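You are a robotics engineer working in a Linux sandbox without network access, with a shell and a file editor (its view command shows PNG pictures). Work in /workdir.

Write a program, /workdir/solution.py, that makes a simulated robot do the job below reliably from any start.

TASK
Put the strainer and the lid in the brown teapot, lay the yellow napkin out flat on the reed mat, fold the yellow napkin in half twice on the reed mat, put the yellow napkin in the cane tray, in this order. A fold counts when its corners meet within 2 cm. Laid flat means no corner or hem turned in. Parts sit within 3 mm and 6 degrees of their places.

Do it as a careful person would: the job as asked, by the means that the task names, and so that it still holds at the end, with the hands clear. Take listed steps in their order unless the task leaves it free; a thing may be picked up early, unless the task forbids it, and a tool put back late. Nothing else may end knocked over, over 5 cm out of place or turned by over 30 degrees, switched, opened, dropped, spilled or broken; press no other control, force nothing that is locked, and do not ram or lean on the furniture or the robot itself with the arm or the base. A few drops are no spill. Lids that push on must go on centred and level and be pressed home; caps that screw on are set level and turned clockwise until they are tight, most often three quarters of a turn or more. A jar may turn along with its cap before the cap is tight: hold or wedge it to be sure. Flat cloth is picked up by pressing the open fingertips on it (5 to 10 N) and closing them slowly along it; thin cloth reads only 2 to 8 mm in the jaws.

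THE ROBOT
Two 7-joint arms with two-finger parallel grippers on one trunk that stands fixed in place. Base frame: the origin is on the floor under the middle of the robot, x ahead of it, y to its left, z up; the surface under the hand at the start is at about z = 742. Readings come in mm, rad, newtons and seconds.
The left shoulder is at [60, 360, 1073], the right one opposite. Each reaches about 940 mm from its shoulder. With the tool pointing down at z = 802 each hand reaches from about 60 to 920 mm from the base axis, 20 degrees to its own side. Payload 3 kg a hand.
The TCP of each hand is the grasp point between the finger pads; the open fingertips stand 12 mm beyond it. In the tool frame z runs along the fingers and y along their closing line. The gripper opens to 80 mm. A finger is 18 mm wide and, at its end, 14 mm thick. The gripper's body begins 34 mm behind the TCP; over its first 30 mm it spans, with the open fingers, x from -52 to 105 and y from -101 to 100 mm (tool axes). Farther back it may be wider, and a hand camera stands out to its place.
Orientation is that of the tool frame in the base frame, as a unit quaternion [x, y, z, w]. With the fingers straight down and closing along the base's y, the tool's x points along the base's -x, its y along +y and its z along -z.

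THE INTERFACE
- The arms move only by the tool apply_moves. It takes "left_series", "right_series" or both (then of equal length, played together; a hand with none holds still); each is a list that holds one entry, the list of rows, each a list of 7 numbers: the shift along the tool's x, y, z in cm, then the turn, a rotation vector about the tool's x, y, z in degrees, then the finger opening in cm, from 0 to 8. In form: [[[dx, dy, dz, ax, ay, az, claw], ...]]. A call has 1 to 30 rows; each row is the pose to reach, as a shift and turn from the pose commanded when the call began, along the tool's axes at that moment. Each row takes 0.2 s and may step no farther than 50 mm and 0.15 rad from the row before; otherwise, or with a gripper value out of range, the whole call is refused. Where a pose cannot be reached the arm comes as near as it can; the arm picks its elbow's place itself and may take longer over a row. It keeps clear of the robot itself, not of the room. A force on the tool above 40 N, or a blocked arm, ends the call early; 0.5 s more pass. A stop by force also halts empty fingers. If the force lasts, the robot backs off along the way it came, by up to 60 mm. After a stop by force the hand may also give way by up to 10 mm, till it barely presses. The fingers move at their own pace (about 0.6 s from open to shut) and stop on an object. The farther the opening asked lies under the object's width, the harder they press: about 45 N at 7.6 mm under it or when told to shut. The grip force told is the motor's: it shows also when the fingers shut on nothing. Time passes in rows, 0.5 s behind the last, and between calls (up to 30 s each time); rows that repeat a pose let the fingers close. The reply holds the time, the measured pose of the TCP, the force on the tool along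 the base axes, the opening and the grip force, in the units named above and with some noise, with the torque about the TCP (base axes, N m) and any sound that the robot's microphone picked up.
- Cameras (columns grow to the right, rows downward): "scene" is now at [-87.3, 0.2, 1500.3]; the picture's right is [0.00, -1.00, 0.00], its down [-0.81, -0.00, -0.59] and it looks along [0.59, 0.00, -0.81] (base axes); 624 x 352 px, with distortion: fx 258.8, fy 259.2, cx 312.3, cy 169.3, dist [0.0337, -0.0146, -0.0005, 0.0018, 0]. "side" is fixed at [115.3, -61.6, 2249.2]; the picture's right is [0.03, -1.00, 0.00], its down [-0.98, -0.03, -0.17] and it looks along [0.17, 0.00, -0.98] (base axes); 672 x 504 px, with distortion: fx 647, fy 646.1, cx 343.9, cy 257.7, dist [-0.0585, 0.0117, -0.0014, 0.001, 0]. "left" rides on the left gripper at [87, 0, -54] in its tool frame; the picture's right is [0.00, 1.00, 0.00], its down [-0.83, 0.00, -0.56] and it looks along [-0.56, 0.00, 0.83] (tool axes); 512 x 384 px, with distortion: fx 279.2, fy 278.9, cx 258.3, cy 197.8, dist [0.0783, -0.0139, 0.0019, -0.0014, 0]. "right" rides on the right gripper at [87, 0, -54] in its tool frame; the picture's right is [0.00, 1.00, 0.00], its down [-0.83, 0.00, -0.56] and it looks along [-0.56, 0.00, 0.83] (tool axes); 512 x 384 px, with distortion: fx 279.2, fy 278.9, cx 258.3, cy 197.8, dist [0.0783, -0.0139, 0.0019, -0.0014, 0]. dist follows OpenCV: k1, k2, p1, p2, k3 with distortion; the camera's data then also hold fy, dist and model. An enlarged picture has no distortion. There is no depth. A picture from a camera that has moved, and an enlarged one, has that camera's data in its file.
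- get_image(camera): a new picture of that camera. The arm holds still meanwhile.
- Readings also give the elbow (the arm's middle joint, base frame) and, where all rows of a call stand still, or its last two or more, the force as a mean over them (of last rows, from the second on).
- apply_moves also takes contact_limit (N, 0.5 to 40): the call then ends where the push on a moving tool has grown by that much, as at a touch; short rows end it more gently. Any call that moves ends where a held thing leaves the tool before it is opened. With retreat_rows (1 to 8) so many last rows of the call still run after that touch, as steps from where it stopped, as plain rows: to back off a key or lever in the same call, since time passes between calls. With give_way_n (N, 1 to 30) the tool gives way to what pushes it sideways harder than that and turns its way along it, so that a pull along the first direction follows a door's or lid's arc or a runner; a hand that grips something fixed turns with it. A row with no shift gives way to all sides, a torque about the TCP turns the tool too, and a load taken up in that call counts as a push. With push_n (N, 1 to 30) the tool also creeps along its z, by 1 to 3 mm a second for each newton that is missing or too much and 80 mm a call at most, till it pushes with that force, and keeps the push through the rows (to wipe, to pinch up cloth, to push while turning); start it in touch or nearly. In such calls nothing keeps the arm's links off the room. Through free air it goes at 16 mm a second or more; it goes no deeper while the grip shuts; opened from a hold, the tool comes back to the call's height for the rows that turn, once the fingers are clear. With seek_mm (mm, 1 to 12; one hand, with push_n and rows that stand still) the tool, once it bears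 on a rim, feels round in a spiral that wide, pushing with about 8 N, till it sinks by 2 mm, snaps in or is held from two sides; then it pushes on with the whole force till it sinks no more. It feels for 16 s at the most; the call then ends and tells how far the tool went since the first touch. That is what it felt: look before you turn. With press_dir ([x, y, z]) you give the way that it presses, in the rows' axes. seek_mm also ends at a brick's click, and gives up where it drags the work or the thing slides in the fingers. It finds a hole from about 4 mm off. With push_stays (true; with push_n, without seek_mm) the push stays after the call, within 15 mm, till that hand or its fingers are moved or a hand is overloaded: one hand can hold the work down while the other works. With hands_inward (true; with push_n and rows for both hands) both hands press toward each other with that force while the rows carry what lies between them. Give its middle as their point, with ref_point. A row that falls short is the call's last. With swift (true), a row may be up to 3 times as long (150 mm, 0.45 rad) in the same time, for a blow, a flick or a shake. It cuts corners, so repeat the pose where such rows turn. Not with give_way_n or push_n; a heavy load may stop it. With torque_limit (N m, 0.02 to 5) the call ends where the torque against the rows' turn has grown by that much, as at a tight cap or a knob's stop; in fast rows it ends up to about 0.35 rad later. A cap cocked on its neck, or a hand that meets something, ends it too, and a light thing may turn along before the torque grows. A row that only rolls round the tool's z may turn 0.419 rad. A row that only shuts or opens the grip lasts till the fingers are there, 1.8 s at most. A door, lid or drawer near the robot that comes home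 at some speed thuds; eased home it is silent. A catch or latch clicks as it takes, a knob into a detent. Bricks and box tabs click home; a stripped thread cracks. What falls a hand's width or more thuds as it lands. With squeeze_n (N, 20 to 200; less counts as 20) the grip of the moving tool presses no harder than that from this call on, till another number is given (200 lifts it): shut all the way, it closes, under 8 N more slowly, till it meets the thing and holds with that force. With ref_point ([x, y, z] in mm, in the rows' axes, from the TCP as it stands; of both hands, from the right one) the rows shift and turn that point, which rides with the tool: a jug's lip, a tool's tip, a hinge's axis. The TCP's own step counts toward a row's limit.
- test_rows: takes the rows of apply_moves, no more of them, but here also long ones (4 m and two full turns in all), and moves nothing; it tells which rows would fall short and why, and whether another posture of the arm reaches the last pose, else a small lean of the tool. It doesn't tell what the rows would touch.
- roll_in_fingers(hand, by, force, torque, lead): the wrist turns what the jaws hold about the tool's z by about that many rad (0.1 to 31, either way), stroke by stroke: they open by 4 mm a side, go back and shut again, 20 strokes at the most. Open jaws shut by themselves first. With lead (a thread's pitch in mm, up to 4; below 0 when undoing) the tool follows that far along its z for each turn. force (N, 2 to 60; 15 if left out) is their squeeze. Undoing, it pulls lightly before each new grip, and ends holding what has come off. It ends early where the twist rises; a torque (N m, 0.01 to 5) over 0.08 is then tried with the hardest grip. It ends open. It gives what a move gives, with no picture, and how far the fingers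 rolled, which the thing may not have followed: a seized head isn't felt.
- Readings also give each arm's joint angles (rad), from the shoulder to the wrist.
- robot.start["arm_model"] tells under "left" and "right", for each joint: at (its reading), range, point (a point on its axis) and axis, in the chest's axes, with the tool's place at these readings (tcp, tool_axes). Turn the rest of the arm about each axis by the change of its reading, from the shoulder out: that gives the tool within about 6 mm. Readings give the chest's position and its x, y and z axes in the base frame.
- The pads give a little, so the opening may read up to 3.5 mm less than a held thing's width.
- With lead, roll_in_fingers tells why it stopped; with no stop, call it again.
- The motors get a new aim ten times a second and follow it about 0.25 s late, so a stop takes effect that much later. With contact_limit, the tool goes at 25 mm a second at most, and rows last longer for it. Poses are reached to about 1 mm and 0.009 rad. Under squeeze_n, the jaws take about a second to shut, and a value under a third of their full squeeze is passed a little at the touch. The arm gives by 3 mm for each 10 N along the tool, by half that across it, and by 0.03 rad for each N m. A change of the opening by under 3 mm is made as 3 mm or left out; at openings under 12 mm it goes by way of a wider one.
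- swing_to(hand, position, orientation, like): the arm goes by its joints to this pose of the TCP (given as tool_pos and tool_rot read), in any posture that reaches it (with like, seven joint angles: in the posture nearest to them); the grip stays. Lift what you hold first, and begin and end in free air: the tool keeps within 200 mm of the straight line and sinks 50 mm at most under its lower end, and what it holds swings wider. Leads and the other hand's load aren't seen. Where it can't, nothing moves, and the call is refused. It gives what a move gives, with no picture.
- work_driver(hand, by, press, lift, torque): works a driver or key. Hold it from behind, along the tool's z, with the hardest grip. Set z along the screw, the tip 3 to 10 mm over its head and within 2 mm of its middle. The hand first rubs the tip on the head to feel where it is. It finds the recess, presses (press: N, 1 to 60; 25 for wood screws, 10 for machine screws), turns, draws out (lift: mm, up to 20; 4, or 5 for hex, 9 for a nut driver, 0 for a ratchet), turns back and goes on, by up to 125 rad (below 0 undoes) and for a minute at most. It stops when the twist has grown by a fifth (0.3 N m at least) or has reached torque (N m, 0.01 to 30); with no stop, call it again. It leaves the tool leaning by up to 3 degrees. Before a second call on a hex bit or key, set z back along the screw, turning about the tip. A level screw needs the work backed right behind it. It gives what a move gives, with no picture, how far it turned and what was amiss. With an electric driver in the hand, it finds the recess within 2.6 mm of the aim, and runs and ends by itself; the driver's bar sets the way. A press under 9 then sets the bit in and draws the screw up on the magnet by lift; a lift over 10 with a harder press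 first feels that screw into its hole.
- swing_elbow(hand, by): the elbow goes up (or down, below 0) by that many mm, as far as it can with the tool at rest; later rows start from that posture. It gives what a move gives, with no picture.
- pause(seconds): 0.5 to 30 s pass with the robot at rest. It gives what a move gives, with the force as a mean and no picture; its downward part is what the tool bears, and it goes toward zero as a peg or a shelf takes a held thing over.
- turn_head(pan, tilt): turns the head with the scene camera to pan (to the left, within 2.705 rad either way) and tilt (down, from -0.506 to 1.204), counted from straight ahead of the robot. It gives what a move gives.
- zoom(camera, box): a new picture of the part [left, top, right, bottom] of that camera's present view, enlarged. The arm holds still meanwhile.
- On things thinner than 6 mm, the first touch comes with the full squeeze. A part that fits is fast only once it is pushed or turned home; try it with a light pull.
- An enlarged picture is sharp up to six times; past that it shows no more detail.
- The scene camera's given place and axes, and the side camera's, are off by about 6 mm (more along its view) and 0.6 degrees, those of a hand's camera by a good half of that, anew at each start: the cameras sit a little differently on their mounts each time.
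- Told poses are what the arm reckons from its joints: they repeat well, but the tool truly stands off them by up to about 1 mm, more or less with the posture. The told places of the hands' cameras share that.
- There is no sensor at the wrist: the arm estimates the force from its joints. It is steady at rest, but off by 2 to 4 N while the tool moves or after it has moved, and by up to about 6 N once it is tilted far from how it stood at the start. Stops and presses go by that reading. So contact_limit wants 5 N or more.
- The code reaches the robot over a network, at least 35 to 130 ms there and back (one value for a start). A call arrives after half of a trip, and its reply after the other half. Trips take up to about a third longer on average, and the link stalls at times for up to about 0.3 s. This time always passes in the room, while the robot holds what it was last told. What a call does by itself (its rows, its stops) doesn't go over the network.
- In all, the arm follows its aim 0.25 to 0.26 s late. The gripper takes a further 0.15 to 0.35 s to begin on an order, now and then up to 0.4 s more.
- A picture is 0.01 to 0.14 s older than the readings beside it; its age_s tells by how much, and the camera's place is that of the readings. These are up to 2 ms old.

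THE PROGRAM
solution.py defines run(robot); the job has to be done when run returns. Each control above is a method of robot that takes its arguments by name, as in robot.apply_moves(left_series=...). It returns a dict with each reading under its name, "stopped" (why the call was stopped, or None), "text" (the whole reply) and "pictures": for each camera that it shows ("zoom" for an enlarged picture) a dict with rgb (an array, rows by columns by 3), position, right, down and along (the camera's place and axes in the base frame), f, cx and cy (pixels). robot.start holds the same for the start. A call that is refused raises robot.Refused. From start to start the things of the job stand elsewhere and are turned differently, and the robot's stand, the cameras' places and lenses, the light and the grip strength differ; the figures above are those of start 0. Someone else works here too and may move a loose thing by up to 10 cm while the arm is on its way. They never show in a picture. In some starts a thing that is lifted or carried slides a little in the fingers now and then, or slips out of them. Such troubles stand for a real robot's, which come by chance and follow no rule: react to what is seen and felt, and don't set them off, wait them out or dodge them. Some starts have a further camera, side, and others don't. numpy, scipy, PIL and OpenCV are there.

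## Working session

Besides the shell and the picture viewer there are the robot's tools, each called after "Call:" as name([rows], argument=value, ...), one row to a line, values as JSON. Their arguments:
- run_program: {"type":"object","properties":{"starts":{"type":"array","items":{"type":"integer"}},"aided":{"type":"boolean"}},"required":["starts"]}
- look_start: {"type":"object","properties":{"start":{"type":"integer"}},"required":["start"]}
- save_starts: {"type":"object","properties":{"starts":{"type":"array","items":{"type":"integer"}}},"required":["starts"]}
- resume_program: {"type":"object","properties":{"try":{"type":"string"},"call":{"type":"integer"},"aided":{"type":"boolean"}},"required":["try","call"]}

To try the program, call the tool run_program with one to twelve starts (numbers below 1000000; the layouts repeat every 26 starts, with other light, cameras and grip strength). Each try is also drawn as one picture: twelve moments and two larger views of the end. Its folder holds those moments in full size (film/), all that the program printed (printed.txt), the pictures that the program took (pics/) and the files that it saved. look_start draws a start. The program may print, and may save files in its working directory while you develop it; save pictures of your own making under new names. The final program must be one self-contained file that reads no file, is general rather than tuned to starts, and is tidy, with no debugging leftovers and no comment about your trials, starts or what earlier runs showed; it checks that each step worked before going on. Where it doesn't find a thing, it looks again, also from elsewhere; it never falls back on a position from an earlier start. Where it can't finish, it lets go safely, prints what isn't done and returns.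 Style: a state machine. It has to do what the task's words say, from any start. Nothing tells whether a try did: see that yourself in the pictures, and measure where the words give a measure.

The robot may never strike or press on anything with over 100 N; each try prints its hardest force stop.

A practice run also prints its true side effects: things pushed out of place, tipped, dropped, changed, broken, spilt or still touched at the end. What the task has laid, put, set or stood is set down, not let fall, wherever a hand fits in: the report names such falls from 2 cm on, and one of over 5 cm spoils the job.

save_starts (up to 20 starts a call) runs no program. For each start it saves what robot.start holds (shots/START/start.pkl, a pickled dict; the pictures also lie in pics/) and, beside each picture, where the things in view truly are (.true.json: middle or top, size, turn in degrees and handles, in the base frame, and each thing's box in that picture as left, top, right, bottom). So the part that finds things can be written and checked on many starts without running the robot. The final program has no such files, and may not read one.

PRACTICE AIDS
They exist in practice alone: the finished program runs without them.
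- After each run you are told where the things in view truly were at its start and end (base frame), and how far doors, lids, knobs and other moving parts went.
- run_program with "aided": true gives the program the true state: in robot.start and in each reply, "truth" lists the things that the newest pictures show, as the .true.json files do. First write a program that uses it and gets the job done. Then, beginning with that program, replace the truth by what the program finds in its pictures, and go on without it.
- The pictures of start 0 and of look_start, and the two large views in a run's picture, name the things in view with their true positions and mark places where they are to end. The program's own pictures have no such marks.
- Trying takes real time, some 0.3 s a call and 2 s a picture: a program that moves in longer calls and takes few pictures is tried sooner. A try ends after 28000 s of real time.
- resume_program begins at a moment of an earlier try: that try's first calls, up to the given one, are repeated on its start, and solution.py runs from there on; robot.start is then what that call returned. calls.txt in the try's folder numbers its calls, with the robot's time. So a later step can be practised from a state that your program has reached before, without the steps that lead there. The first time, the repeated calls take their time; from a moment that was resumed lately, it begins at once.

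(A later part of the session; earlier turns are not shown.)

```bash
cd /workdir/dev; cat p_cloth.py
```

```text
# ---------------------------------------------------------------- laying the napkin out

CLOTH = 1.5               # mm that one layer stands over the surface
PINCH = 44.0              # opening from which the fingers gather one layer
# Where and how a hand stands on the cloth; out points to the corner that it gathers, if any.
Grip = namedtuple("Grip", "spot yaw tilt claw out", defaults=(PINCH, np.zeros(2)))
# An end of a stretch of edge to hang the napkin by: a "corner", a "tip" or a point of a "hem".
End = namedtuple("End", "point kind")
# The two hands in a line through the middle, this far apart, with the fingers tilted toward each other;
# dip lowers the nearer finger of each.
Pair = namedtuple("Pair", "middle angle span tilt dip", defaults=(0.0,))


def moved(pair, by):
    return pair._replace(middle=pair.middle + by)


def blend(first, second, share):
    return Pair(*(a + share * (b - a) for a, b in zip(first, second)))


class ClothWork:
    """What the hands do with cloth."""

    def see_napkin(self):
        for place in self.table.places(self.napkin_at):
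            for _ in range(3):
                hand = self.eyes.go_over(at(place, MAT_Z))
                napkin = self.table.napkin_in(self.eyes.close_up(hand, at(place, MAT_Z), 250), place, 280)
                if not napkin.found:
                    break
                place = self.napkin_at = napkin.middle
                if napkin.whole:
                    return napkin
        raise Stuck("the napkin was not found")

    def work_place(self, room=42):
        """The part of the mat that both hands reach best, no farther than room from its middle."""
        return np.clip([560.0, 0.0], self.table.mat - (room, 0), self.table.mat + room)

    def tilt_to_reach(self, hand, spot, yaw, wanted=0):
        tilts = sorted(range(-40, 21, 2), key=lambda tilt: abs(tilt - wanted))
        return max(tilts, key=lambda tilt: min(self.arms.spare(hand, at(spot, 755), tool(yaw, tilt)), 0))

    def touch(self, grip, above=0.0):
        """The TCP with the fingertips that far above one layer of cloth."""
        return at(grip.spot, self.table.floor(grip.spot) + CLOTH + fingertip_drop(tool(grip.yaw, grip.tilt), 0) + above)

    def approach(self, grips):
        """The ways from free air down to just above the cloth."""
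        gap = grips["left"].spot - grips["right"].spot if len(grips) == 2 else np.zeros(2)
        apart = at(unit(gap), 0) * np.clip(340 - np.linalg.norm(gap), 0, 200) / 2
        ways = {}
        for hand, grip in grips.items():
            rotation, high = tool(grip.yaw, grip.tilt), self.touch(grip, 135) + SIDE[hand] * apart
            ways[hand] = [To(high, self.arms.leaned(hand, high, rotation), grip.claw),
                          To(self.touch(grip, 28), rotation), To(self.touch(grip, 4), step=12)]
        return ways

    def possible(self, ways):
        """True if the ways have room and the arms can go them."""
        return all(self.table.has_room(p, r) for poses in self.arms.trace(ways).values() for p, r, _ in poses) \
            and self.arms.clear(ways)

    def press(self, grips):
        """Presses the fingertips lightly on the cloth and tells at what heights they bear."""
        self.arms.move({h: [To(self.touch(grip, -2), step=3)] for h, grip in grips.items()})
        return {h: self.arms.pose(h)[0][2] for h in grips}

    def lift(self, ways, **options):
        """Slack cloth can feel as if it had left the fingers, so a stopped first lift is taken up again."""
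        return self.arms.move(ways, **options) or self.arms.move(ways, **options)

    def pinch(self, grips):
        """Gathers the top layer at the grips and lifts it a little. True if every hand has cloth."""
        arms = self.arms
        if not arms.move(self.approach(grips)):
            return False
        z = {h: bearing - 1.1 - 1.5 * min(self.misses, 2) for h, bearing in self.press(grips).items()}
        arms.move({h: [To(at(g.spot, z[h]), claw=0.0), To(at(g.spot - g.out * g.claw / 2, z[h]), step=12)] for h, g in grips.items()})
        arms.move({h: [To()] for h in grips})
        self.lift({h: [To(at(arms.aim[h][0], z[h] + 40), step=14)] for h in grips})
        self.misses = 0 if all(arms.opening(h) > 0.8 for h in grips) else self.misses + 1
        return not self.misses

    def put_down(self, hands):
        """Lowers whatever cloth the hands have and lets it go."""
        arms = self.arms
        hands = [h for h in hands if arms.claw[h] == 0]
        if hands:
            spots = {h: arms.aim[h][0][:2] for h in hands}
            arms.move({h: [To(at(p, self.table.floor(p) + 26 + 14 * self.table.in_tray(p, 30)), step=35)] for h, p in spots.items()})
            arms.move({h: [To(claw=PINCH), To()] for h in hands})
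            self.napkin_at = np.mean(list(spots.values()), 0)

    def stop(self, hand, spot, rotation, above, claw, step):
        """A stop with the fingertips that far above what the cloth lies on."""
        z = self.table.floor(spot) + above
        rotation = self.arms.leaned(hand, at(spot, z + FINGERTIP), rotation, 8)
        return To(at(spot - FINGERTIP * rotation[:2, 2], z + fingertip_drop(rotation, claw)), rotation, float(claw), step)

    def pair_stop(self, pair, above, claw=0.0, step=35.0):
        stops = {}
        for hand in HANDS:
            spot, yaw = pair.middle + SIDE[hand] * along(pair.angle) * pair.span / 2, pair.angle + 90 + 90 * SIDE[hand]
            tilt = max(np.arange(pair.tilt, 24.5, 2), key=lambda t: min(self.arms.spare(hand, at(spot, 755), tool(yaw, t)), -8))
            stops[hand] = self.stop(hand, spot, turn(at(along(pair.angle), 0), -pair.dip) @ tool(yaw, tilt), above, claw, step)
        return stops

    def pair_approach(self, pair, claw):
        """The stops from free air down to just above the cloth."""
        return [self.pair_stop(pair._replace(span=340), 125, claw, 45), self.pair_stop(pair, 80, claw, 45),
                self.pair_stop(pair, 32, claw), self.pair_stop(pair, 6, claw, 14)]

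    @staticmethod
    def joined(stops):
        return {hand: [stop[hand] for stop in stops] for hand in HANDS}

    def slide_ways(self, middle, angle, by, turn_by, step):
        """The ways to slide the napkin under both hands, pressed on it about that middle; None if there are none."""
        for span, tilt in ((215, 0), (175, 8), (135, 14)):
            pair = Pair(middle + along(angle) * (215 - span) / 2 * (turn_by == 0), angle, span, tilt)
            end = pair._replace(middle=pair.middle + by, angle=angle + turn_by)
            pairs = [blend(pair, end, share) for share in np.linspace(0, 1, 3 + int(abs(turn_by) / 15))]
            stops = self.pair_approach(pair, 14.0) + [self.pair_stop(pair, CLOTH - 1.3, 14.0, 3)]
            stops += [self.pair_stop(p, CLOTH - 1.3, 14.0, step) for p in pairs[1:]] + [self.pair_stop(pairs[-1], 30, 14.0, 15)]
            if self.possible(self.joined(stops)):
                return self.joined(stops)
        return None

    def slide(self, middle, angle, by, turn_by=0.0, step=14.0):
        ways = self.slide_ways(middle, angle, by, turn_by, step)
        if ways is None or not self.arms.move(ways):
            return False
        self.napkin_at = self.napkin_at + by
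        return True


class SpreadStates(ClothWork):
    """The napkin is hung by one point or by a stretch of its edge and drawn out onto the mat."""

    def spread(self):
        self.undo("lay the napkin out flat")
        self.napkin = self.see_napkin()
        return self.smooth if self.napkin.area > 0.84 * NAPKIN ** 2 else self.choose_hanging

    def choose_hanging(self):
        self.count("spreading the napkin", 30)
        napkin = self.napkin
        self.cures[:] = 0
        self.stalls = 0 if napkin.area > self.widest + 2500 else self.stalls + 1
        self.widest = max(self.widest, napkin.area)
        if self.held and self.stalls < 4 or napkin.area > 0.45 * NAPKIN ** 2 and self.stalls == 0:
            for _, first, second in sorted(self.stretches(napkin), key=lambda found: -found[0])[:7]:
                for grips, ways, ends in self.lay_plans(napkin, first, second):
                    if self.possible({h: way + ways[h] for h, way in self.approach(grips).items()}):
                        self.plan = grips, ways, ends
                        return self.lay
        self.stalls, self.widest = 0, 0.0
        return self.drag

    def drag(self):
        """Hangs the napkin by one corner and draws it out lengthwise, so that further corners show."""
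        arms, napkin, table = self.arms, self.napkin, self.table
        corners = [c for c in napkin.corners if c.checked > 0.04 and not self.was_held(c.tip)]
        tips = sorted(napkin.edge[napkin.tips()], key=lambda p: -dist(p, napkin.middle) + self.chance.normal(0, 12))
        spots = [(c.tip, c.inward) for c in sorted(corners, key=lambda c: -c.checked)] + [(p, napkin.inward(p)) for p in tips]
        for tip, inward in spots:
            spot = tip + (28 + 12 * min(self.misses, 3)) * inward
            hand = HANDS[int(arms.spare("left", at(spot, 755), tool(0)) < -30)]
            start = np.array([min(self.work_place()[0], 600), max(table.mat[1] - 150, -230 if hand == "left" else -500)])
            path = [at(start + (0, y), z) for y, z in ((0, 1140), (110, 1070), (260, 900), (370, 790), (430, 761))]
            yaw, last = min(((heading(inward) + 90 + k, k) for k in (0, 180)), key=lambda y: max(
                abs(arms.roll(hand, spot, y[0])), abs(arms.roll(hand, path[0], y[1])), abs(arms.roll(hand, path[-1], y[1]))))
            grip = Grip(spot, yaw, self.tilt_to_reach(hand, spot, yaw))
            if not table.has_room(self.touch(grip), tool(yaw, grip.tilt)):
                continue
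            aside = self.eyes.parked(other(hand), max((spot, path[0], path[-1]), key=lambda p: -SIDE[hand] * p[1]))
            arms.travel({hand: self.approach({hand: grip})[hand][0], other(hand): aside})
            way = [To(p, arms.leaned(hand, p, tool(y))) for p, y in zip([at(spot, 980)] + path, [yaw] + 5 * [last])]
            laid = self.pinch({hand: grip}) and arms.move({hand: way[:2]}, rest=2) and arms.move({hand: way[2:]})
            self.put_down([hand])
            if laid:
                self.napkin_at, self.held = start + (0, 240), [start + (0, 440)]
            return self.spread
        raise Stuck("the napkin lies where no hand can take it")

    def was_held(self, point):
        return any(dist(point, held) < 60 for held in self.held)

    def stretches(self, napkin):
        """Stretches of edge to hang the napkin by, with the cloth to their left, as (merit, end, end)."""
        edge, count, hems = napkin.edge, len(napkin.edge), napkin.hems()
        corners = [c for c in napkin.corners if c.checked > 0.045]
        ends = [End(c.tip, "corner") for c in corners]
        ends += [End(p, "tip") for p in edge[napkin.tips()] if all(dist(p, c.tip) > 30 for c in corners)]
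        pairs = [(a, b) for a in ends for b in ends if 185 < dist(a.point, b.point) < 335]
        for corner in corners:
            for leg, order in zip(corner.legs, (1, -1)):
                if len(leg) > 140:
                    pairs.append((End(corner.tip, "corner"), End(leg[np.clip(len(leg) - 30, 130, 235)], "hem"))[::order])
        for a, b in pairs:
            length, off = dist(a.point, b.point), (edge - a.point) @ across(unit(b.point - a.point))
            i, j = (np.linalg.norm(edge - end.point, axis=1).argmin() for end in (a, b))
            between = (i + np.arange((j - i) % count)) % count
            if off[between].min() < -28 or off.max() < 70 or len(between) > 1.5 * length:
                continue
            held = sum(self.was_held(end.point) for end in (a, b))
            merit = 170 * hems[between].mean() + sum({"corner": 55, "hem": 35, "tip": 0}[end.kind] for end in (a, b))
            merit += -0.45 * abs(length - 285) + off.min().clip(-60) + 0.1 * off.max() + (0, 10, -200)[held]
            yield merit + self.chance.normal(0, 1 + 18 * self.stalls), a, b

    def lay_plans(self, napkin, first, second):
        """The ways to take this stretch with both hands and lay it, the handiest first."""
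        direction = unit(second.point - first.point)
        inward, spots = across(direction), []
        for end, toward in ((first, direction), (second, -direction)):
            spots.append((end.point + {"corner": 21 * (toward + inward), "hem": 16 * inward,
                                       "tip": 24 * napkin.inward(end.point)}[end.kind], end.kind, -unit(toward + inward)))
        options = []
        for left, right in (spots, spots[::-1]):
            angle = 90 + wrap(heading(left[0] - right[0]) - 90)
            far = np.sign(inward @ along(angle - 90))
            for wanted in (0, 14) if dist(left[0], right[0]) > 200 else (14, 20):
                grips = {}
                for hand, (spot, kind, out) in zip(HANDS, (left, right)):
                    yaw = angle - 90 - SIDE[hand] * (90 + 45 * far * (kind != "hem"))
                    grips[hand] = Grip(spot, yaw, self.tilt_to_reach(hand, spot, yaw, wanted), PINCH, out * (kind == "corner"))
                if abs(angle - 90) < 112:
                    options.append((abs(angle - 90) + wanted, grips, far, wanted))
        for _, grips, far, wanted in sorted(options, key=lambda option: option[0]):
            yield (grips, *self.lay_ways(grips, far, wanted))

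    def lay_ways(self, grips, far, tilt):
        """From the grips up to the hang and down onto the mat; far tells on which side the cloth trails."""
        left, right = (grips[h].spot - grips[h].out * PINCH / 2 for h in HANDS)
        angle, span, place = 90 + wrap(heading(left - right) - 90), dist(left, right), self.work_place()
        depth = 35.0 if any(g.out.any() for g in grips.values()) else 18.0
        hang, x_end = MAT_Z + NAPKIN - depth, place[0] - far * (NAPKIN / 2 - depth)
        x_start = np.clip(place[0] + 220 * far, 310, 810)
        turns = np.linspace([*(left + right) / 2, MAT_Z + 160, angle], [x_start, place[1], MAT_Z + 345, 90], 5)
        stops = [(v[:3], v[3], 49.0) for v in turns] + [(np.array([x, place[1], z]), 90, step) for x, z, step in (
            (x_start, hang + 22, 20), (x_start - 90 * far, hang - 40, 38), (x_end + 110 * far, MAT_Z + 90, 38),
            (x_end + 40 * far, MAT_Z + 30, 38))]
        ways, ends = {}, {}
        for hand, grip in grips.items():
            yaw, spot = grip.yaw - angle + 90, np.array([x_end, place[1] + SIDE[hand] * span / 2])
            ends[hand] = end = Grip(spot, yaw, self.tilt_to_reach(hand, spot, yaw, tilt), PINCH, turn(UP, 90 - angle)[:2, :2] @ grip.out)
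            points = [(middle + SIDE[hand] * at(along(a), 0) * span / 2, a, step) for middle, a, step in stops]
            ways[hand] = [To(p, self.arms.leaned(hand, p, tool(a - 90 + yaw, tilt)), step=step) for p, a, step in points]
            ways[hand].append(To(self.touch(end, 3), tool(yaw, end.tilt), step=15))
        return ways, ends

    def lay(self):
        arms, (grips, ways, ends) = self.arms, self.plan
        self.held = [grip.spot for grip in grips.values()]
        if not (self.pinch(grips) and arms.move(ways)):
            self.put_down(HANDS)
            return self.spread
        z = self.press(ends)
        arms.move({h: [To(at(g.spot, z[h] - (0.8 if g.out.any() else -3)), claw=PINCH + 8),
                       To(at(g.spot + g.out * (PINCH / 2 + 4), z[h] - (0.8 if g.out.any() else -3)), step=9)] for h, g in ends.items()})
        self.napkin_at, self.held = self.work_place(), [g.spot + 30 * g.out for g in ends.values()]
        return self.spread

    def smooth(self):
        """Works on the worst corner or hem until the napkin lies flat, square and well within the mat."""
        self.count("smoothing the napkin", 50)
        flaws, leeway = self.napkin.flaws(), self.tries["smoothing the napkin"] / 6
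        excess = np.array([flaw.size for flaw in flaws]) - 1.5 * self.cures - leeway
        self.quad, self.worst = np.array([flaw.point for flaw in flaws[::2]]), int(excess.argmax())
        self.flaw = flaws[self.worst]
        astray = not self.table.on_mat(self.quad, 2 * leeway - 2).all() or dist(self.quad.mean(0), self.work_place()) > 70
        if excess.max() > 0:
            cures = (self.iron, self.comb) if self.flaw.size < 5 + 4 * (self.worst % 2) else (self.comb, self.iron)
            cure = (*cures, *cures, self.lay_again)[self.cures[self.worst]]
            return self.centre if astray and cure == self.iron else cure
        if astray:
            return self.centre
        if self.slackest()[0] > 1.5 * self.tries["drawing the napkin taut"]:
            return self.tauten
        self.done("lay the napkin out flat")
        return self.fold_once

    def slackest(self):
        """By how many mm the side or diagonal that is most amiss is too short, and the corners at its ends."""
        quad = self.quad
        sides = [(NAPKIN - 6 - dist(quad[k], quad[k - 1]), [k, k - 1]) for k in range(4)]
        diagonals = [((dist(*quad[1 - k::2]) - dist(*quad[k::2])) / 2 - 3, [k + 2, k]) for k in range(2)]
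        return max(sides + diagonals)

    def tauten(self):
        """Draws those two corners apart, a little too far, since the cloth springs back."""
        self.count("drawing the napkin taut", 20)
        slack, ends = self.slackest()
        spots = [corner + 40 * unit(self.quad.mean(0) - corner) for corner in self.quad[ends]]
        for left, right in sorted((spots, spots[::-1]), key=lambda hands: hands[1][1] - hands[0][1]):
            pair = Pair((left + right) / 2, 90 + wrap(heading(left - right) - 90), dist(left, right), 0)
            wide = pair._replace(span=pair.span + slack + 13)
            ways = self.joined(self.pair_approach(pair, 14.0) + [self.pair_stop(p, -1, 14.0, 3) for p in (pair, wide)]
                               + [self.pair_stop(wide, 30, 14.0, 10)])
            if self.possible(ways):
                self.arms.move(ways)
                break
        return self.spread

    def lay_again(self):
        """Has the napkin hung by the corners that lie well."""
        self.held, self.stalls, self.widest = [self.flaw.point] * 2, 0, 0.0
        return self.choose_hanging

    def crosswise(self):
        """The heading of the line from the napkin's right side to its left."""
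        return heading(self.quad[2:].sum(0) - self.quad[:2].sum(0))

    def centre(self):
        """Draws the napkin by its leading end to where it is worked on."""
        middle, angle = self.quad.mean(0), self.crosswise()
        by, forward = self.work_place() - middle, along(angle - 90)
        lead = 85 * forward * (unit(by) @ forward)
        drawn = abs(90 - angle) > 10 and self.slide(middle + lead, angle, by + turn(UP, 90 - angle)[:2, :2] @ lead - lead, 90 - angle) \
            or self.slide(middle + lead, angle, by) or self.slide(middle, 90.0, by)
        return self.spread if drawn else self.lay_again

    def comb(self):
        """Slides the flawed end past the mat's edge, to be drawn back over it, which opens what is tucked under."""
        flaw, middle, angle = self.flaw, self.quad.mean(0), self.crosswise()
        sign = np.sign(flaw.outward[0])
        edge = self.table.mat[0] + sign * (MAT_HALF + 32 + min(flaw.size, 45))
        by = np.array([edge - flaw.point[0], self.work_place()[1] - middle[1]])
        if abs(flaw.outward[0]) < 0.4 or not self.slide(middle + 25 * sign * along(angle - 90), angle, by, step=25):
            return self.turn_round
        self.quad = self.quad + by
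        self.cures[self.worst] += 1
        self.arms.travel({h: To(self.arms.raised(h, SAFE_HEIGHT)) for h in HANDS})
        return self.centre

    def turn_round(self):
        """Turns the napkin a quarter, so that the flaw comes to the near end."""
        middle, quarter = self.quad.mean(0), int(np.sign(self.flaw.outward[1]))
        by = 90 * quarter + 90 - self.crosswise()
        if self.flaw.outward[0] > -0.4 and any(
                self.slide(middle, angle - by / 2, self.work_place() - middle, by) for angle in (90, 105, 75)):
            self.cures = np.roll(self.cures, 2 * quarter)
        else:
            self.cures[self.worst] += 1
        return self.spread

    def iron(self):
        """One hand holds the napkin down while the other strokes the flaw outward."""
        arms, (point, direction, _) = self.arms, self.flaw
        start = point - direction * min(2 * dist(point, self.napkin.nearest(point)) + 55, 130)
        end, angle = point + 18 * direction, heading(direction)
        inward = unit(self.napkin.middle - start - 60 * direction)
        for hand, distance in product(HANDS[::1 if direction[1] > 0 else -1], (175, 200) if self.worst % 2 else (185, 230, 270)):
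            anchor = start + distance * inward
            grips = {hand: Grip(start, angle + 180, min(self.tilt_to_reach(hand, p, angle + 180) for p in (start, end)), 0.0),
                     other(hand): Grip(anchor, angle, self.tilt_to_reach(other(hand), anchor, angle))}
            ways = self.approach(grips)
            finish = {hand: [To(self.touch(grips[hand]._replace(spot=end)))], other(hand): []}
            if self.possible({h: ways[h] + finish[h] for h in HANDS}):
                if arms.move(ways):
                    z = self.press(grips)[hand] + (1.1 if self.cures[self.worst] < 2 else 0.3)
                    arms.move({other(hand): [To(self.touch(grips[other(hand)], -4.5))],
                               hand: [To(at(start, z + 1)), To(at(start, z)), To(at(end, z), step=14), To(at(end, z + 25), claw=14.0)]})
                break
        self.cures[self.worst] += 1
        return self.spread
```

```bash
cd /workdir/dev; cat p_fold.py p_job.py
```

```text
# ---------------------------------------------------------------- folding and stowing the napkin

PIN = 28.0                # mm of an edge that are scooped up between the fingers
FIRM = 3.0                # mm that the fingertips are aimed under the mat's top, so that both bear
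# The way of the held edge over the crease: how far along and how high, in lengths of the flap.
ARC = ((0.3, 0.45), (0.65, 0.8), (1.0, 1.0), (1.35, 0.78), (1.65, 0.5), (1.88, 0.2))
# Of two layers folded together the inner one comes out longer, so the first fold sets it back by this much.
SETBACK = 6.0
SCOOP = 22.0              # mm of the packet's edge that are taken between the fingers
# A fold is made with the hands this far in from the sides and tilted and dipped by this much;
# they go this far past the far end and let go at this height.
Style = namedtuple("Style", "inset tilt dip past height")
STYLES = (Style(14.0, 0, 0.5, 4.0, 4.0), Style(19.0, 18, 1.7, 4.0, 6.0))
# The stops of a fold (down to the edge, closing on it, over to the far end, letting go and stroking it flat)
# and the line on which the edge then lies.
Fold = namedtuple("Fold", "down closing over away edge")


def corners_of(middle, angle, length, width):
    """A rectangle whose long side has this heading: near right, far right, far left and near left."""
    forward = along((angle + 90) % 180 - 90)
    return middle + np.array([[-1, -1], [1, -1], [1, 1], [-1, 1]]) @ np.array([length * forward, width * across(forward)]) / 2


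class FoldStates(ClothWork):
    """Each fold takes the near end by its two corners and lays it on the far end."""

    def plan_fold(self, quad, style, aside=0.0):
        """The fold of this quad, whose corners are near right, far right, far left and near left."""
        near, far = (Pair((left + right) / 2, heading(left - right), dist(left, right) - 2 * style.inset, style.tilt, style.dip)
                     for left, right in (quad[[3, 0]], quad[[2, 1]]))
        forward, wide = unit(far.middle - near.middle), PIN + 8
        edge = Pair(far.middle + style.past * forward + aside * across(forward), far.angle + 0.2 * aside, near.span, style.tilt, 2.0)
        near, far = moved(near, PIN * forward), moved(edge, -PIN * forward)
        flap = dist(near.middle, far.middle) / 2
        closing = [self.pair_stop(moved(near, -claw / 2 * forward), -FIRM, claw, 3) for claw in (wide, *np.linspace(wide, 0, 10), 0, 0)]
        over = [self.pair_stop(near, 5, step=3), self.pair_stop(moved(near, 8 * forward), 22, step=8)]
        over += [self.pair_stop(blend(near, far, way / 2), rise * flap, step=22) for way, rise in ARC]
        over += [self.pair_stop(far, style.height + 6, step=10), self.pair_stop(far, style.height, step=4)]
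        low = style.height - 7
        away = [self.pair_stop(moved(edge, (claw / 2 - back) * forward), above, claw, step) for back, claw, above, step in (
            *((PIN, claw, style.height, 5) for claw in (8, 16, 24, 24)), (PIN, 24, 45, 14),
            (62, 4, 45, 35), (62, 4, 12, 14), (62, 4, low, 3), *((62, claw, low, 9) for claw in np.linspace(4, 72, 10)),
            (62, 72, low, 9), (62, 72, low, 9), (62, 72, 45, 12))]
        return Fold(self.pair_approach(moved(near, -wide / 2 * forward), wide), closing, over, away, edge)

    def awkwardness(self, stops):
        """How near the stops come to the limits of the arms or to the teapot."""
        cost = 0.0
        for stop in stops:
            for hand, (position, rotation, *_) in stop.items():
                spare = self.arms.spare(hand, position, rotation)
                cost += max(40 - spare, 0) + 0.4 * max(spare - 290, 0) + 500 * abs(rotation[2, 1])
                cost += 5 * max(165 - dist(position[:2], self.table.pot), 0)
        return cost / len(stops)

    def places_on_mat(self, half):
        """Middles at which a thing that reaches this far along x and y lies well within the mat."""
        room = np.minimum(MAT_HALF - 10 - np.asarray(half), 70)
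        return [self.table.mat + room * (x, y) for x in (-1, 0, 1) for y in (-0.3, 0.4, 1)]

    def fold(self, quad, aside=0.0):
        """One finger of each hand pins the edge while the other scoops it up; at the far end the edge is stroked flat."""
        self.count("folding the napkin", 12)
        arms, style = self.arms, STYLES[self.folds]
        plans = (self.plan_fold(quad, style._replace(tilt=style.tilt + more), aside) for more in (0, 6))
        self.plan = plan = next((p for p in plans if self.possible(self.joined(p.down + p.over + p.away))), None)
        if plan is None:
            return self.turn_strip if self.folds else self.draw_near
        if arms.move(self.joined(plan.down)) and arms.move(self.joined(plan.closing)):
            self.lift(self.joined(plan.over[:2]), rest=1)
            if all(arms.opening(hand) > 0.8 for hand in HANDS) and self.carry_over(plan.over[2:]):
                self.let_go(plan.away)
                self.napkin_at = (quad.sum(0) + 2 * quad[1:3].sum(0)) / 8
                self.open_side = self.crease_side * -1 if self.folds else None
                self.crease_side = unit(quad[[0, 3]].sum(0) - quad[1:3].sum(0))
                self.folds += 1
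                return self.knead if self.folds == 2 else self.check_fold
        self.put_down(HANDS)
        return self.check_fold if self.folds else self.spread

    def carry_over(self, stops):
        return self.arms.move(self.joined(stops), rest=1)

    def let_go(self, stops):
        self.arms.move(self.joined(stops))

    def fold_once(self):
        self.folds = 0
        self.strip_heading = self.strip_places(self.quad.mean(0), (33, 147))[0][0]
        return self.fold(self.quad, SETBACK * np.sign(90 - self.strip_heading))

    def draw_near(self):
        middle, angle = self.quad.mean(0), self.crosswise()
        if not self.slide(middle - 60 * along(angle - 90), angle, self.work_place(58) - middle, 90 - angle):
            return self.lay_again
        return self.spread

    def strip_places(self, middle, headings):
        """How the strip may lie for the second fold, as (heading, middle, fold), the handiest first."""
        options = []
        for goal in headings:
            corners = corners_of(np.zeros(2), goal, NAPKIN, NAPKIN / 2)
            options += [(goal, place, self.plan_fold(place + corners, STYLES[1])) for place in self.places_on_mat(corners.max(0))]
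        return sorted(options, key=lambda o: self.awkwardness(o[2].down[-1:] + o[2].away[-2:]) + 0.05 * dist(o[1], middle))

    def turn_strip(self):
        """Slides the strip round until it points away, as far as the arms need to work side by side at its ends."""
        self.count("turning the napkin", 10)
        middle, _, long = self.napkin.box()
        angle = heading(long) % 180
        for headings in ([self.strip_heading], [180 - self.strip_heading]):
            for goal, place, plan in self.strip_places(middle, headings):
                if self.possible(self.joined(plan.down + plan.over + plan.away)) and self.slide(middle, angle, place - middle, goal - angle):
                    self.crease_side = turn(UP, goal - angle)[:2, :2] @ self.crease_side
                    return self.check_fold
        raise Stuck("the arms cannot reach to turn the napkin")

    def fold_again(self):
        return self.fold(self.napkin.lengthwise())

    def knead(self):
        """The scoop leaves the top corner curled up; gathering it into a ridge and drawing that out again takes the curl out."""
        edge = self.plan.edge
        side = np.sign(self.open_side @ along(edge.angle))
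        hand, outward = HANDS[int(side < 0)], along(edge.angle - 90)
        pin = edge.middle + side * along(edge.angle) * (edge.span / 2 + STYLES[1].inset - 9) - 38 * outward
        rotation = tool(edge.angle + 90 + 90 * side, self.tilt_to_reach(hand, pin, edge.angle + 90 + 90 * side))
        way = [self.stop(hand, pin + claw / 2 * outward, rotation, above, claw, step) for claw, above, step in (
            (26, 45, 30), (26, 16, 14), *((claw, 0, 4) for claw in (26, 26, 21, 16, 12, 7, 3, 3, 3, 7, 12, 16, 21, 26, 26, 26)), (26, 35, 10))]
        self.arms.travel({other(hand): self.eyes.parked(other(hand), pin), hand: self.stop(hand, pin, rotation, 140, 26, 45)})
        self.arms.move({hand: way})
        return self.check_fold

    def lies_folded(self, napkin):
        """True if the outline is the rectangle that the folds so far should leave."""
        _, short, long = napkin.box()
        size = np.linalg.norm([short, long], axis=1)
        return bool((np.abs(size - (NAPKIN / 2, NAPKIN / self.folds)) < 19).all()) and napkin.area > 0.85 * size.prod()

    def check_fold(self):
        self.napkin = self.see_napkin()
        if not self.lies_folded(self.napkin):
            return self.start_over
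        if self.folds == 1:
            return self.fold_again if abs(self.crease_side[1]) > 0.7 else self.turn_strip
        self.done("fold the napkin in half twice")
        self.table.find_tray()
        return self.stow

    def start_over(self):
        self.count("folding the napkin afresh", 3)
        self.held, self.stalls, self.widest = [], 0, 0.0
        for what in ("spreading the napkin", "smoothing the napkin", "drawing the napkin taut"):
            del self.tries[what]
        return self.spread

    def stow(self):
        """Takes the packet by its last crease and tows it, its open end trailing, over the rim into the tray."""
        self.count("stowing the napkin", 6)
        arms, table, hand = self.arms, self.table, "right"
        middle, *sides = self.napkin.box()
        side = max(sides, key=lambda s: abs(unit(s) @ self.crease_side))
        outward, direction = unit(side) * np.sign(side @ self.crease_side), along(table.tray_yaw - 90)
        edge = self.napkin.nearest(middle + outward * np.linalg.norm(side) / 2)
        end = table.tray - 50 * along(table.tray_yaw) + (NAPKIN / 4 - SCOOP + 8) * direction
        swing = wrap(heading(direction) - heading(outward))
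        yaw = min((heading(outward) + 90, heading(outward) - 90),
                  key=lambda y: max(abs(arms.roll(hand, edge, y)), abs(arms.roll(hand, end, y + swing))))
        if not self.scoop(hand, edge, outward, yaw):
            return self.check_fold
        knots = np.array([edge - SCOOP * outward, edge + 10 * outward + 30 * direction, end - 290 * direction, end - 230 * direction])
        way = []
        for share in np.linspace(0, 1, 9)[1:]:
            point = at(np.array([1, 3, 3, 1]) * share ** np.arange(4) * (1 - share) ** np.arange(3, -1, -1) @ knots, MAT_Z + FINGERTIP + 40)
            way.append(To(point, arms.leaned(hand, point, tool(yaw + swing * min(1.4 * share, 1))), step=20))
        way += [To(at(end - s * direction, z + FINGERTIP), step=step) for s, z, step in (
            (170, MAT_Z + 62, 20), (90, MAT_Z + 62, 20), (15, TRAY_Z + 28, 18), (0, TRAY_Z + 9, 8))]
        if not arms.move({hand: way}):
            self.put_down([hand])
            return self.check_fold
        arms.move({hand: [To(claw=24.0), To(), To(at(end, TRAY_Z + 50), step=10), To(at(end, SAFE_HEIGHT), step=25)]})
        self.napkin_at = end - 48 * direction
        return self.check_stowed

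    def scoop(self, hand, edge, outward, yaw):
        """One finger pins the packet down while the other sweeps its folded edge up against it."""
        arms, claw = self.arms, 2 * SCOOP
        rotation = turn(at(across(outward), 0), 4) @ arms.leaned(hand, at(edge, 760), tool(yaw))
        z = MAT_Z + fingertip_drop(rotation, claw) - 2
        arms.travel({hand: To(at(edge, SAFE_HEIGHT), rotation, claw), other(hand): self.eyes.parked(other(hand), edge)})
        arms.move({hand: [To(at(edge, z + 30)), To(at(edge, z + 10), step=12), To(at(edge, z), step=3)]
                   + [To(at(edge - (SCOOP - c / 2) * outward, z), claw=c) for c in np.linspace(claw, 0, 8)[1:]] + 2 * [To()]})
        self.lift({hand: [To(at(edge - SCOOP * outward, z + 30), step=10)]}, rest=1)
        if arms.opening(hand) > 1:
            return True
        self.put_down([hand])
        return False

    def check_stowed(self):
        napkin = self.see_napkin()
        if not (self.lies_folded(napkin) and self.table.in_tray(napkin.edge, 3).all()):
            return self.start_over
        self.done("put the napkin in the tray")
        return None


# ---------------------------------------------------------------- the job

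class Job(TeapotStates, SpreadStates, FoldStates):
    """Each state is a method that does one step and returns the next state, or None at the end."""

    STEPS = ("put the strainer in the teapot", "put the lid on the teapot", "lay the napkin out flat",
             "fold the napkin in half twice", "put the napkin in the tray")

    def __init__(self, robot):
        self.arms = Arms(robot)
        self.eyes = Eyes(self.arms)
        self.table = Table(self.arms, self.eyes)
        self.chance = np.random.default_rng(0)
        self.tries, self.steps_done = Counter(), 0
        self.part, self.spot, self.foot, self.hand, self.clutter = STRAINER, None, None, None, {}
        self.napkin, self.napkin_at, self.plan = None, None, None
        self.held, self.stalls, self.widest, self.misses = [], 0, 0.0, 0
        self.quad, self.flaw, self.worst, self.cures = None, None, 0, np.zeros(8, int)
        self.folds, self.crease_side, self.open_side, self.strip_heading = 0, None, None, None

    def count(self, what, limit):
        self.tries[what] += 1
        if self.tries[what] > limit:
            raise Stuck(f"{what} did not work")

    def done(self, step):
        self.steps_done = self.STEPS.index(step) + 1

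    def undo(self, step):
        self.steps_done = self.STEPS.index(step)

    def survey(self):
        self.table.find_mat()
        self.table.find_tray()
        return self.find_part

    def withdraw(self):
        """Sets down what a hand may still have and takes both hands away."""
        for hand in HANDS:
            if self.arms.claw[hand] == 0:
                if self.arms.opening(hand) > 0.8:
                    self.arms.move({hand: [To(at(self.arms.aim[hand][0], MAT_Z + 20), step=5)]}, contact_limit=5)
                self.arms.move({hand: [To(claw=80.0), To()]})
        self.arms.travel({hand: self.eyes.parked(hand, (0, 0)) for hand in HANDS})

    def work(self):
        state = self.survey
        try:
            while state:
                state = state()
        except (Stuck, self.arms.robot.Refused) as trouble:
            print(f"Stopped: {trouble}.")
        self.withdraw()
        left = self.STEPS[self.steps_done:]
        print("Not done: " + "; ".join(left) + "." if left else "All steps are done.")


def run(robot):
    Job(robot).work()
```

```bash
cd /workdir/dev; cat p_eyes.py p_outline.py
```

```text
# ---------------------------------------------------------------- the table and what stands on it

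TABLE_Z, MAT_Z, TRAY_Z, TRAY_RIM_Z = 740.0, 742.0, 745.0, 760.0
MAT_HALF = 220.0
TRAY_SIZE = np.array([360.0, 220.0])
MAT = rectangle(np.full(2, 2 * MAT_HALF), blueness)
TRAY = rectangle(TRAY_SIZE, blueness)

# A round thing shows an edge this high over its foot, and is brown or not at the probe's radius.
Round = namedtuple("Round", "edge height probe brown")
MOUTH = Round(circle(26.2, brightness), 77.0, 30.0, True)
SEATED_LID = Round(circle(30.3, darkness), 9.0, 21.0, True)
KNOB = Round(circle(6.0, not_brown), 33.0, 14.0, True)
# A part is gripped this high over its foot, from this opening to this width; seated, its foot is at this z.
Part = namedtuple("Part", "name look height grip claw width seat")
STRAINER = Part("strainer", Round(circle(23.0, brightness), 55.0, 26.0, False), 57.0, 53.0, 80.0, 57.8, 780.0)
LID = Part("lid", Round(circle(30.3, not_brown), 9.0, 21.0, True), 33.0, 30.5, 50.0, 17.0, 830.0)


def find_round(view, thing, near, half, floor, apart_from=None, least=0.45):
    """The foot of the round thing within half of near, or None; floor gives the height under a place."""
    plan = Plan(view, near, half + 36, floor(near) + thing.height, max(half / 220, 0.7))
    score = match(plan, thing.edge)
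    if apart_from is not None:
        score[np.linalg.norm(plan.grid - apart_from, axis=-1) < 70] = 0
    for _ in range(4):
        spot, matched = best_place(plan, score)
        score[np.linalg.norm(plan.grid - spot, axis=-1) < 15] = 0
        middle, fitted = fit_circle(view, thing.edge, at(spot, floor(spot) + thing.height), 0.1)
        ring = np.c_[middle[:2] + thing.probe * thing.edge.normals, np.full(len(thing.edge.normals), middle[2])]
        uv = np.clip(view.pixels(ring), 0, view.size - 1).astype(int)
        brown = np.percentile(not_brown(view.rgb[uv[:, 1], uv[:, 0]]), 30) < -0.2
        if (matched + fitted) / 2 > least and brown == thing.brown:
            return middle - thing.height * UP
    return None


class Eyes:
    """Takes the hand cameras over the table and corrects their pictures."""

    SIGHT_LINE = unit([-0.46, 0.0, 0.89])  # in the tool frame, through a part of the picture clear of the fingers

    def __init__(self, arms):
        self.arms = arms
        self.errors = {camera: np.zeros(6) for camera in (*HANDS, "scene")}
        self.gains = {camera: np.ones(3) for camera in self.errors}  # they make the mat look grey
        self.lens, self.mount = {}, {}
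        for hand in HANDS:
            position, rotation = arms.pose(hand)
            self.lens[hand] = lens = View(arms.robot.start["pictures"][hand])
            self.mount[hand] = (lens.position - position) @ rotation, lens.axes @ rotation

    def view(self, camera):
        picture = self.arms.call("get_image", camera=camera)["pictures"][camera]
        return View(picture, self.gains[camera]).remounted(self.errors[camera])

    def close_up(self, hand, middle, half):
        """An enlarged view of the square about the middle."""
        position, rotation = self.arms.pose(hand)
        lens = copy.copy(self.lens[hand])
        lens.position, lens.axes = position + rotation @ self.mount[hand][0], self.mount[hand][1] @ rotation.T
        uv = np.clip(lens.pixels(middle + half * np.array([[1, 1, 0], [1, -1, 0], [-1, 1, 0], [-1, -1, 0]])), 0, lens.size)
        if np.ptp(uv, axis=0).min() < 40:
            return self.view(hand)
        reply = self.arms.call("zoom", camera=hand, box=[int(v) for v in (*uv.min(0), *uv.max(0))])
        return View(reply["pictures"]["zoom"], self.gains[hand]).remounted(self.errors[hand])

    def station(self, hand, target, yaw, distance):
        """The pose from which the camera looks at the target as steeply as the arm allows."""
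        hinge = at(-across(along(self.arms.bearing(hand, target))), 0)
        stops = []
        for lean in sorted(range(-24, 49, 3), key=abs):
            rotation = turn(hinge, lean) @ tool(yaw, -27)
            stops.append(To(target - rotation @ (self.mount[hand][0] + distance * self.SIGHT_LINE), rotation, 80.0))
        return min(stops, key=lambda stop: max(abs(self.arms.spare(hand, *stop[:2]) - 125), 110))

    def parked(self, hand, clear_of):
        """A pose on the hand's own side, well away from that place."""
        return To(np.array([600.0, SIDE[hand] * max(440, SIDE[hand] * clear_of[1] + 430), 960.0]), tool(-30 * SIDE[hand]), 80.0)

    def go_over(self, target, hand=None, yaw=0.0, distance=430.0):
        """Brings a camera over the target and tells whose it is."""
        hand = hand or HANDS[int(target[1] < -30)]
        stop = self.station(hand, target, yaw, distance)
        self.arms.travel({hand: stop, other(hand): self.parked(other(hand), stop.position)})
        return hand


class Stuck(Exception):
    """The job cannot go on."""


class Table:
    """Where the mat, the tray and the teapot are."""

    def __init__(self, arms, eyes):
        self.arms, self.eyes = arms, eyes
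        self.mat = self.tray = self.pot = None
        self.tray_yaw = 0.0

    def find_mat(self):
        """Finds the mat, and by its edges and its colour sets the hand cameras right."""
        yaws = range(-12, 13, 3)
        for pan, tilt in ((None, None), (0.0, 0.85), (-0.4, 0.75), (0.4, 0.75)):
            if pan is not None:
                self.arms.travel({h: self.eyes.parked(h, [0, 250 * SIDE[h]]) for h in HANDS})
                self.arms.call("turn_head", pan=pan, tilt=tilt)
            middle, _, share = find_rectangle(self.eyes.view("scene"), MAT, at([650, 0], MAT_Z), np.array([550, 750]), yaws)
            if share < 0.55:
                continue
            views = [(h, self.eyes.view(self.eyes.go_over(middle, h, yaw)))
                     for h, yaw in (("right", 0), ("right", 90), ("left", -90), ("left", 0))]
            middle, yaw, _ = find_rectangle(views[0][1], MAT, middle, 320, yaws)
            self.mat, errors, share = calibrate(views, MAT, middle, yaw)
            if share > 0.8:
                self.eyes.errors.update(errors)
                for hand, view in views:
                    plan = Plan(view, self.mat, 200, MAT_Z, 4.0)
                    red, yellow = np.median(tint(plan.rgb[plan.seen]), 0)
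                    self.eyes.gains[hand] = np.exp([-red, 0.0, yellow])
                return
        raise Stuck("the reed mat was not found")

    def find_tray(self):
        """Finds the cane tray beside the mat, and the teapot by its mouth or by what is in it."""
        for shift, yaw in (((0, -350), 90), ((-30, -350), 0), ((-70, -480), 0)):
            near = at(self.mat + shift, TRAY_RIM_Z)
            view = self.eyes.view(self.eyes.go_over(near, "right", yaw))
            middle, self.tray_yaw, share = find_rectangle(view, TRAY, near, 330, range(-30, 31, 3))
            self.tray = middle[:2]
            pot = self.pot_in(view, self.tray, 300)
            self.pot = self.pot if pot is None else pot
            if share > 0.4 and self.pot is not None:
                return
        raise Stuck("the cane tray with the teapot was not found")

    def pot_in(self, view, near, half):
        for thing, z in ((STRAINER.look, STRAINER.seat), (MOUTH, TRAY_Z)):
            foot = find_round(view, thing, near, half, lambda _: z)
            if foot is not None:
                return foot[:2]
        return None

    def in_tray(self, points, margin=0.0):
        local = (np.asarray(points)[..., :2] - self.tray) @ turn(UP, self.tray_yaw)[:2, :2]
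        return (np.abs(local) < TRAY_SIZE / 2 + margin).all(-1)

    def on_mat(self, points, margin=0.0):
        return (np.abs(np.asarray(points)[..., :2] - self.mat) < MAT_HALF + margin).all(-1)

    def floor(self, spot):
        return MAT_Z if self.on_mat(spot, 8) else TRAY_Z if self.in_tray(spot) else TABLE_Z

    def has_room(self, position, rotation):
        """True if the gripper's body keeps clear of the table and the teapot."""
        lowest = position[2] + min(rotation[2] @ (x, y, -34) for x in (-52, 105) for y in (-101, 101))
        x, y, _ = (at(self.pot, position[2] + 34) - position) @ rotation
        return lowest > MAT_Z and np.hypot(max(-52 - x, x - 105, 0), max(abs(y) - 101, 0)) >= np.interp(lowest, (830, 850, 875), (98, 45, 0))

    def places(self, first):
        """Where to look for a thing: where it was last, then all over the table."""
        shifts = ((70, 340), (0, 0), (0, -350), (250, 300), (-100, 430), (250, -100))
        return ([] if first is None else [first[:2]]) + [self.mat + shift for shift in shifts]

    def napkin_in(self, view, near, half, scale=1.0):
        plan = Plan(view, near, half, self.floor(near) + 1, scale)
        return Outline(plan, self.in_tray(plan.grid, 12))


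# ---------------------------------------------------------------- seeing the napkin

NAPKIN = 290.0
HEM_INSET = 28.0          # mm between a hem and the check line beside it
# Where the edge should be, the way out from there, and by how many mm it falls shorter than a flat edge may.
Flaw = namedtuple("Flaw", "point outward size")


def tint(rgb):
    """Red over green and green over blue, as logarithms: shading drops out of both."""
    light = np.log(rgb + 4)
    return light[..., :2] - light[..., 1:]


def disc(radius):
    return cv2.getStructuringElement(cv2.MORPH_ELLIPSE, (2 * int(radius) + 1,) * 2)


def line_through(points):
    """A point of the line that fits best, and its direction from the first point to the last."""
    middle = points.mean(0)
    direction = np.linalg.svd(points - middle, full_matrices=False)[2][0]
    return middle, direction * np.sign(direction @ (points[-1] - points[0]))


def crossing(one, other):
    (p, d), (q, e) = one, other
    return p + d * ((q - p) @ across(e)) / (d @ across(e))


class Corner:
    """A tip of the outline with the two stretches of edge that leave it, one point a millimetre."""

    def __init__(self, tip, legs, directions, checked):
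        self.tip, self.legs, self.directions, self.checked = tip, legs, directions, checked
        self.inward = unit(directions[0] + directions[1])


class Outline:
    """The napkin in a plan: its edge (one point a millimetre, anticlockwise), check lines and corners."""

    def __init__(self, plan, on_cane):
        self.plan = plan
        red, yellow = np.moveaxis(cv2.GaussianBlur(tint(plan.rgb), (0, 0), 0.7), -1, 0)
        pure = ((yellow > np.where(on_cane, 0.66, 0.56)) & (red > 0.03) & (red < 0.25) & plan.seen).astype(np.uint8)
        pure = cv2.morphologyEx(pure, cv2.MORPH_OPEN, disc(2 / plan.scale))
        cloth = np.where(on_cane, yellow > 0.58, (yellow + 2 * red > 0.55) & (yellow > 0.22))
        cloth &= plan.seen & (cv2.dilate(pure, disc(9 / plan.scale)) > 0)
        cloth = cv2.morphologyEx(cloth.astype(np.uint8), cv2.MORPH_CLOSE, disc(2 / plan.scale))
        rims = cv2.findContours(cloth, cv2.RETR_EXTERNAL, cv2.CHAIN_APPROX_NONE)[0]
        rim = max(rims, key=cv2.contourArea, default=None)
        self.area = 0.0 if rim is None else cv2.contourArea(rim) * plan.scale ** 2
        self.found = self.area > 3000
        if not self.found:
            return
        self.mask = cv2.drawContours(np.zeros_like(cloth), [rim], -1, 1, -1)
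        self.whole = bool(cv2.erode(plan.seen.astype(np.uint8), disc(3), borderValue=0)[self.mask > 0].all())
        self.middle = plan.points(np.argwhere(self.mask)[:, ::-1]).mean(0)
        self.lines = ((red - np.median(red[self.mask > 0])) * cv2.erode(self.mask, disc(2))).astype(np.float32)
        edge = gaussian_filter1d(plan.points(rim[:, 0]), 1.5, axis=0, mode="wrap")
        if cv2.contourArea(edge.astype(np.float32), True) < 0:
            edge = edge[::-1]
        edge = np.r_[edge, edge[:1]]
        walked = np.r_[0, np.cumsum(np.linalg.norm(np.diff(edge, axis=0), axis=1))]
        self.edge = np.stack([np.interp(np.arange(int(walked[-1])), walked, c) for c in edge.T], -1)
        self.corners = self.find_corners()

    def sample(self, image, points):
        uv = self.plan.pixels(points).astype(np.float32).reshape(-1, np.shape(points)[-2], 2)
        return cv2.remap(image, uv[..., 0], uv[..., 1], cv2.INTER_LINEAR).reshape(np.shape(points)[:-1])

    def bends(self, reach):
        """The turn of the edge at each point, in degrees; positive where it juts out."""
        ahead, behind = np.roll(self.edge, -reach, 0) - self.edge, self.edge - np.roll(self.edge, reach, 0)
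        return wrap(np.degrees(np.arctan2(ahead[:, 1], ahead[:, 0]) - np.arctan2(behind[:, 1], behind[:, 0])))

    def line_beside(self, start, direction, inward, length):
        """How plainly a check line runs beside this stretch of edge, as it does beside a hem."""
        steps, depths = np.arange(5.0, length, 2), np.arange(10, 46)
        best, inset = 0.0, 0
        for slant in np.linspace(-0.12, 0.12, 5):
            deep = depths[:, None] + slant * (steps - steps.mean())
            strips = [self.sample(self.lines, start + steps[:, None] * direction + (deep + shift)[..., None] * inward)
                      for shift in (-7, 0, 7)]
            crest = np.percentile(strips[1], 25, axis=1) - np.maximum(*(np.median(s, axis=1) for s in strips[::2]))
            if crest.max() > best:
                best, inset = crest.max(), depths[crest.argmax()]
        return best * np.interp(abs(inset - HEM_INSET), (5, 12), (1, 0))

    def find_corners(self):
        count, sharp, gentle = len(self.edge), self.bends(16), np.abs(self.bends(18))
        corners = []
        for i in np.flatnonzero((sharp > 45) & (sharp >= maximum_filter1d(sharp, 31, mode="wrap"))):
            legs, lines = [], []
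            for sign in (1, -1):
                index = (i + sign * np.arange(min(300, count // 2))) % count
                kink = gentle[index] * (np.arange(len(index)) > 26)
                first = int(np.argmax(kink > 24)) if (kink > 24).any() else len(index) - 1
                legs.append(self.edge[index[:first + int(np.argmax(kink[first:first + 22])) + 1]])
                lines.append(line_through(legs[-1][5:45]))
            directions = [line[1] for line in lines]
            square = abs(directions[0] @ directions[1]) < 0.35
            tip = crossing(*lines) if square else self.edge[i]
            checked = min(self.line_beside(tip, directions[k], directions[1 - k], min(len(legs[k]), 55)) for k in (0, 1))
            corners.append(Corner(tip, legs, directions, checked if square and dist(tip, self.edge[i]) < 10 else 0.0))
        return corners

    def tips(self):
        """The places on the edge where it juts out."""
        bends = self.bends(30)
        return np.flatnonzero((bends > 22) & (bends >= maximum_filter1d(bends, 41, mode="wrap")))

    def hems(self):
        """For each point of the edge, whether it runs straight with a check line beside it."""
        count, straight = len(self.edge), np.abs(self.bends(24)) < 28
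        plain = np.zeros(count, bool)
        for i in np.flatnonzero(straight)[::8]:
            index = np.arange(i - 22, i + 23) % count
            middle, direction = line_through(self.edge[index])
            plain[index] |= self.line_beside(middle - 25 * direction, direction, across(direction), 46) > 0.045
        return plain

    def box(self):
        """The middle of the smallest rectangle round it, and its short and long side as vectors."""
        points = cv2.boxPoints(cv2.minAreaRect(self.edge.astype(np.float32))).astype(float)
        return (points.mean(0), *sorted([points[1] - points[0], points[2] - points[1]], key=np.linalg.norm))

    def quad(self):
        """The four corners that the sides point to, anticlockwise, whatever became of the tips."""
        box = cv2.boxPoints(cv2.minAreaRect(self.edge.astype(np.float32))).astype(float)
        box = box[np.argsort([heading(p - self.middle) for p in box])]
        for _ in range(3):
            sides = []
            for a, b in zip(box, np.roll(box, -1, 0)):
                direction = unit(b - a)
                share, off = (self.edge - a) @ direction / dist(a, b), (self.edge - a) @ across(direction)
                near = (np.abs(share - 0.5) < 0.33) & (np.abs(off) < 45)
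                sides.append(line_through(self.edge[near][np.argsort(share[near])]) if near.sum() > 20 else (a, direction))
            box = np.array([crossing(sides[k - 1], sides[k]) for k in range(4)])
        return box

    def lengthwise(self):
        """Its corners as near right, far right, far left and near left, with a long side leading from the first."""
        quads = [np.roll(self.quad(), k, 0) for k in range(4)]
        quad = max(quads, key=lambda q: (dist(q[0], q[1]) > 0.75 * NAPKIN, q[1, 0] - q[0, 0]))
        tips = [min((c.tip for c in self.corners), key=lambda tip: dist(tip, p), default=p) for p in quad]
        return np.array([tip if dist(tip, p) < 16 else p for tip, p in zip(tips, quad)])

    def hem_course(self, a, b):
        """Where the hem from a to b should run, going by the check line beside it, and by how much the edge falls short."""
        direction, steps, depths = unit(b - a), np.arange(-9.0, dist(a, b) + 9, 3), np.arange(-25.0, 60)
        probes = a + steps[:, None, None] * direction + depths[:, None] * across(direction)
        lines = median_filter(self.sample(self.lines, probes), (9, 1)) * (np.abs(depths - HEM_INSET) < 19)
        powers, weights = np.vander(steps / NAPKIN - 0.5, 4), lines.max(1).clip(0, 0.08) * 12
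        fit = least_squares(lambda c: np.r_[weights * (powers @ c - depths[lines.argmax(1)]), c[:3] / 40],
                            [0, 0, 0, HEM_INSET], loss="cauchy", f_scale=2.0)
        margins = powers @ fit.x - depths[(self.sample(self.mask, probes) | (depths > 58)).argmax(1)]
        inset = np.clip(np.percentile(margins, 75), HEM_INSET - 3, HEM_INSET + 3)
        course = a + steps[:, None] * direction + (powers @ fit.x - inset)[:, None] * across(direction)
        return course, inset - margins * (np.median(weights) > 0.3)

    def flaws(self):
        """What is amiss at each corner (near right, far right, far left, near left) and along the hem after it."""
        quad = self.quad()
        quad = np.roll(quad, -int(np.argmin(quad.sum(1))), 0)
        courses, shortfalls = zip(*(self.hem_course(a, b) for a, b in zip(quad, np.roll(quad, -1, 0))))
        quad = np.array([crossing(line_through(courses[k - 1][-8:]), line_through(courses[k][:8])) for k in range(4)])
        missing = [max(-cv2.pointPolygonTest(self.edge.astype(np.float32), p.tolist(), True), 0) for p in quad]
        flaws = []
        for k, (corner, course) in enumerate(zip(quad, courses)):
            clear = np.all([np.linalg.norm(course - quad[i], axis=1) > 15 + 1.5 * missing[i] for i in range(4)], 0)
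            shortfall = gaussian_filter1d(shortfalls[k], 1.0) * clear
            flaws.append(Flaw(corner, unit(corner - self.middle), missing[k] - 10))
            flaws.append(Flaw(course[shortfall.argmax()], -across(unit(course[-1] - course[0])), shortfall.max() - 10))
        return flaws

    def inward(self, tip):
        return unit(self.edge[np.linalg.norm(self.edge - tip, axis=1) < 40].mean(0) - tip)

    def nearest(self, point):
        return self.edge[np.argmin(np.linalg.norm(self.edge - point, axis=1))]
```

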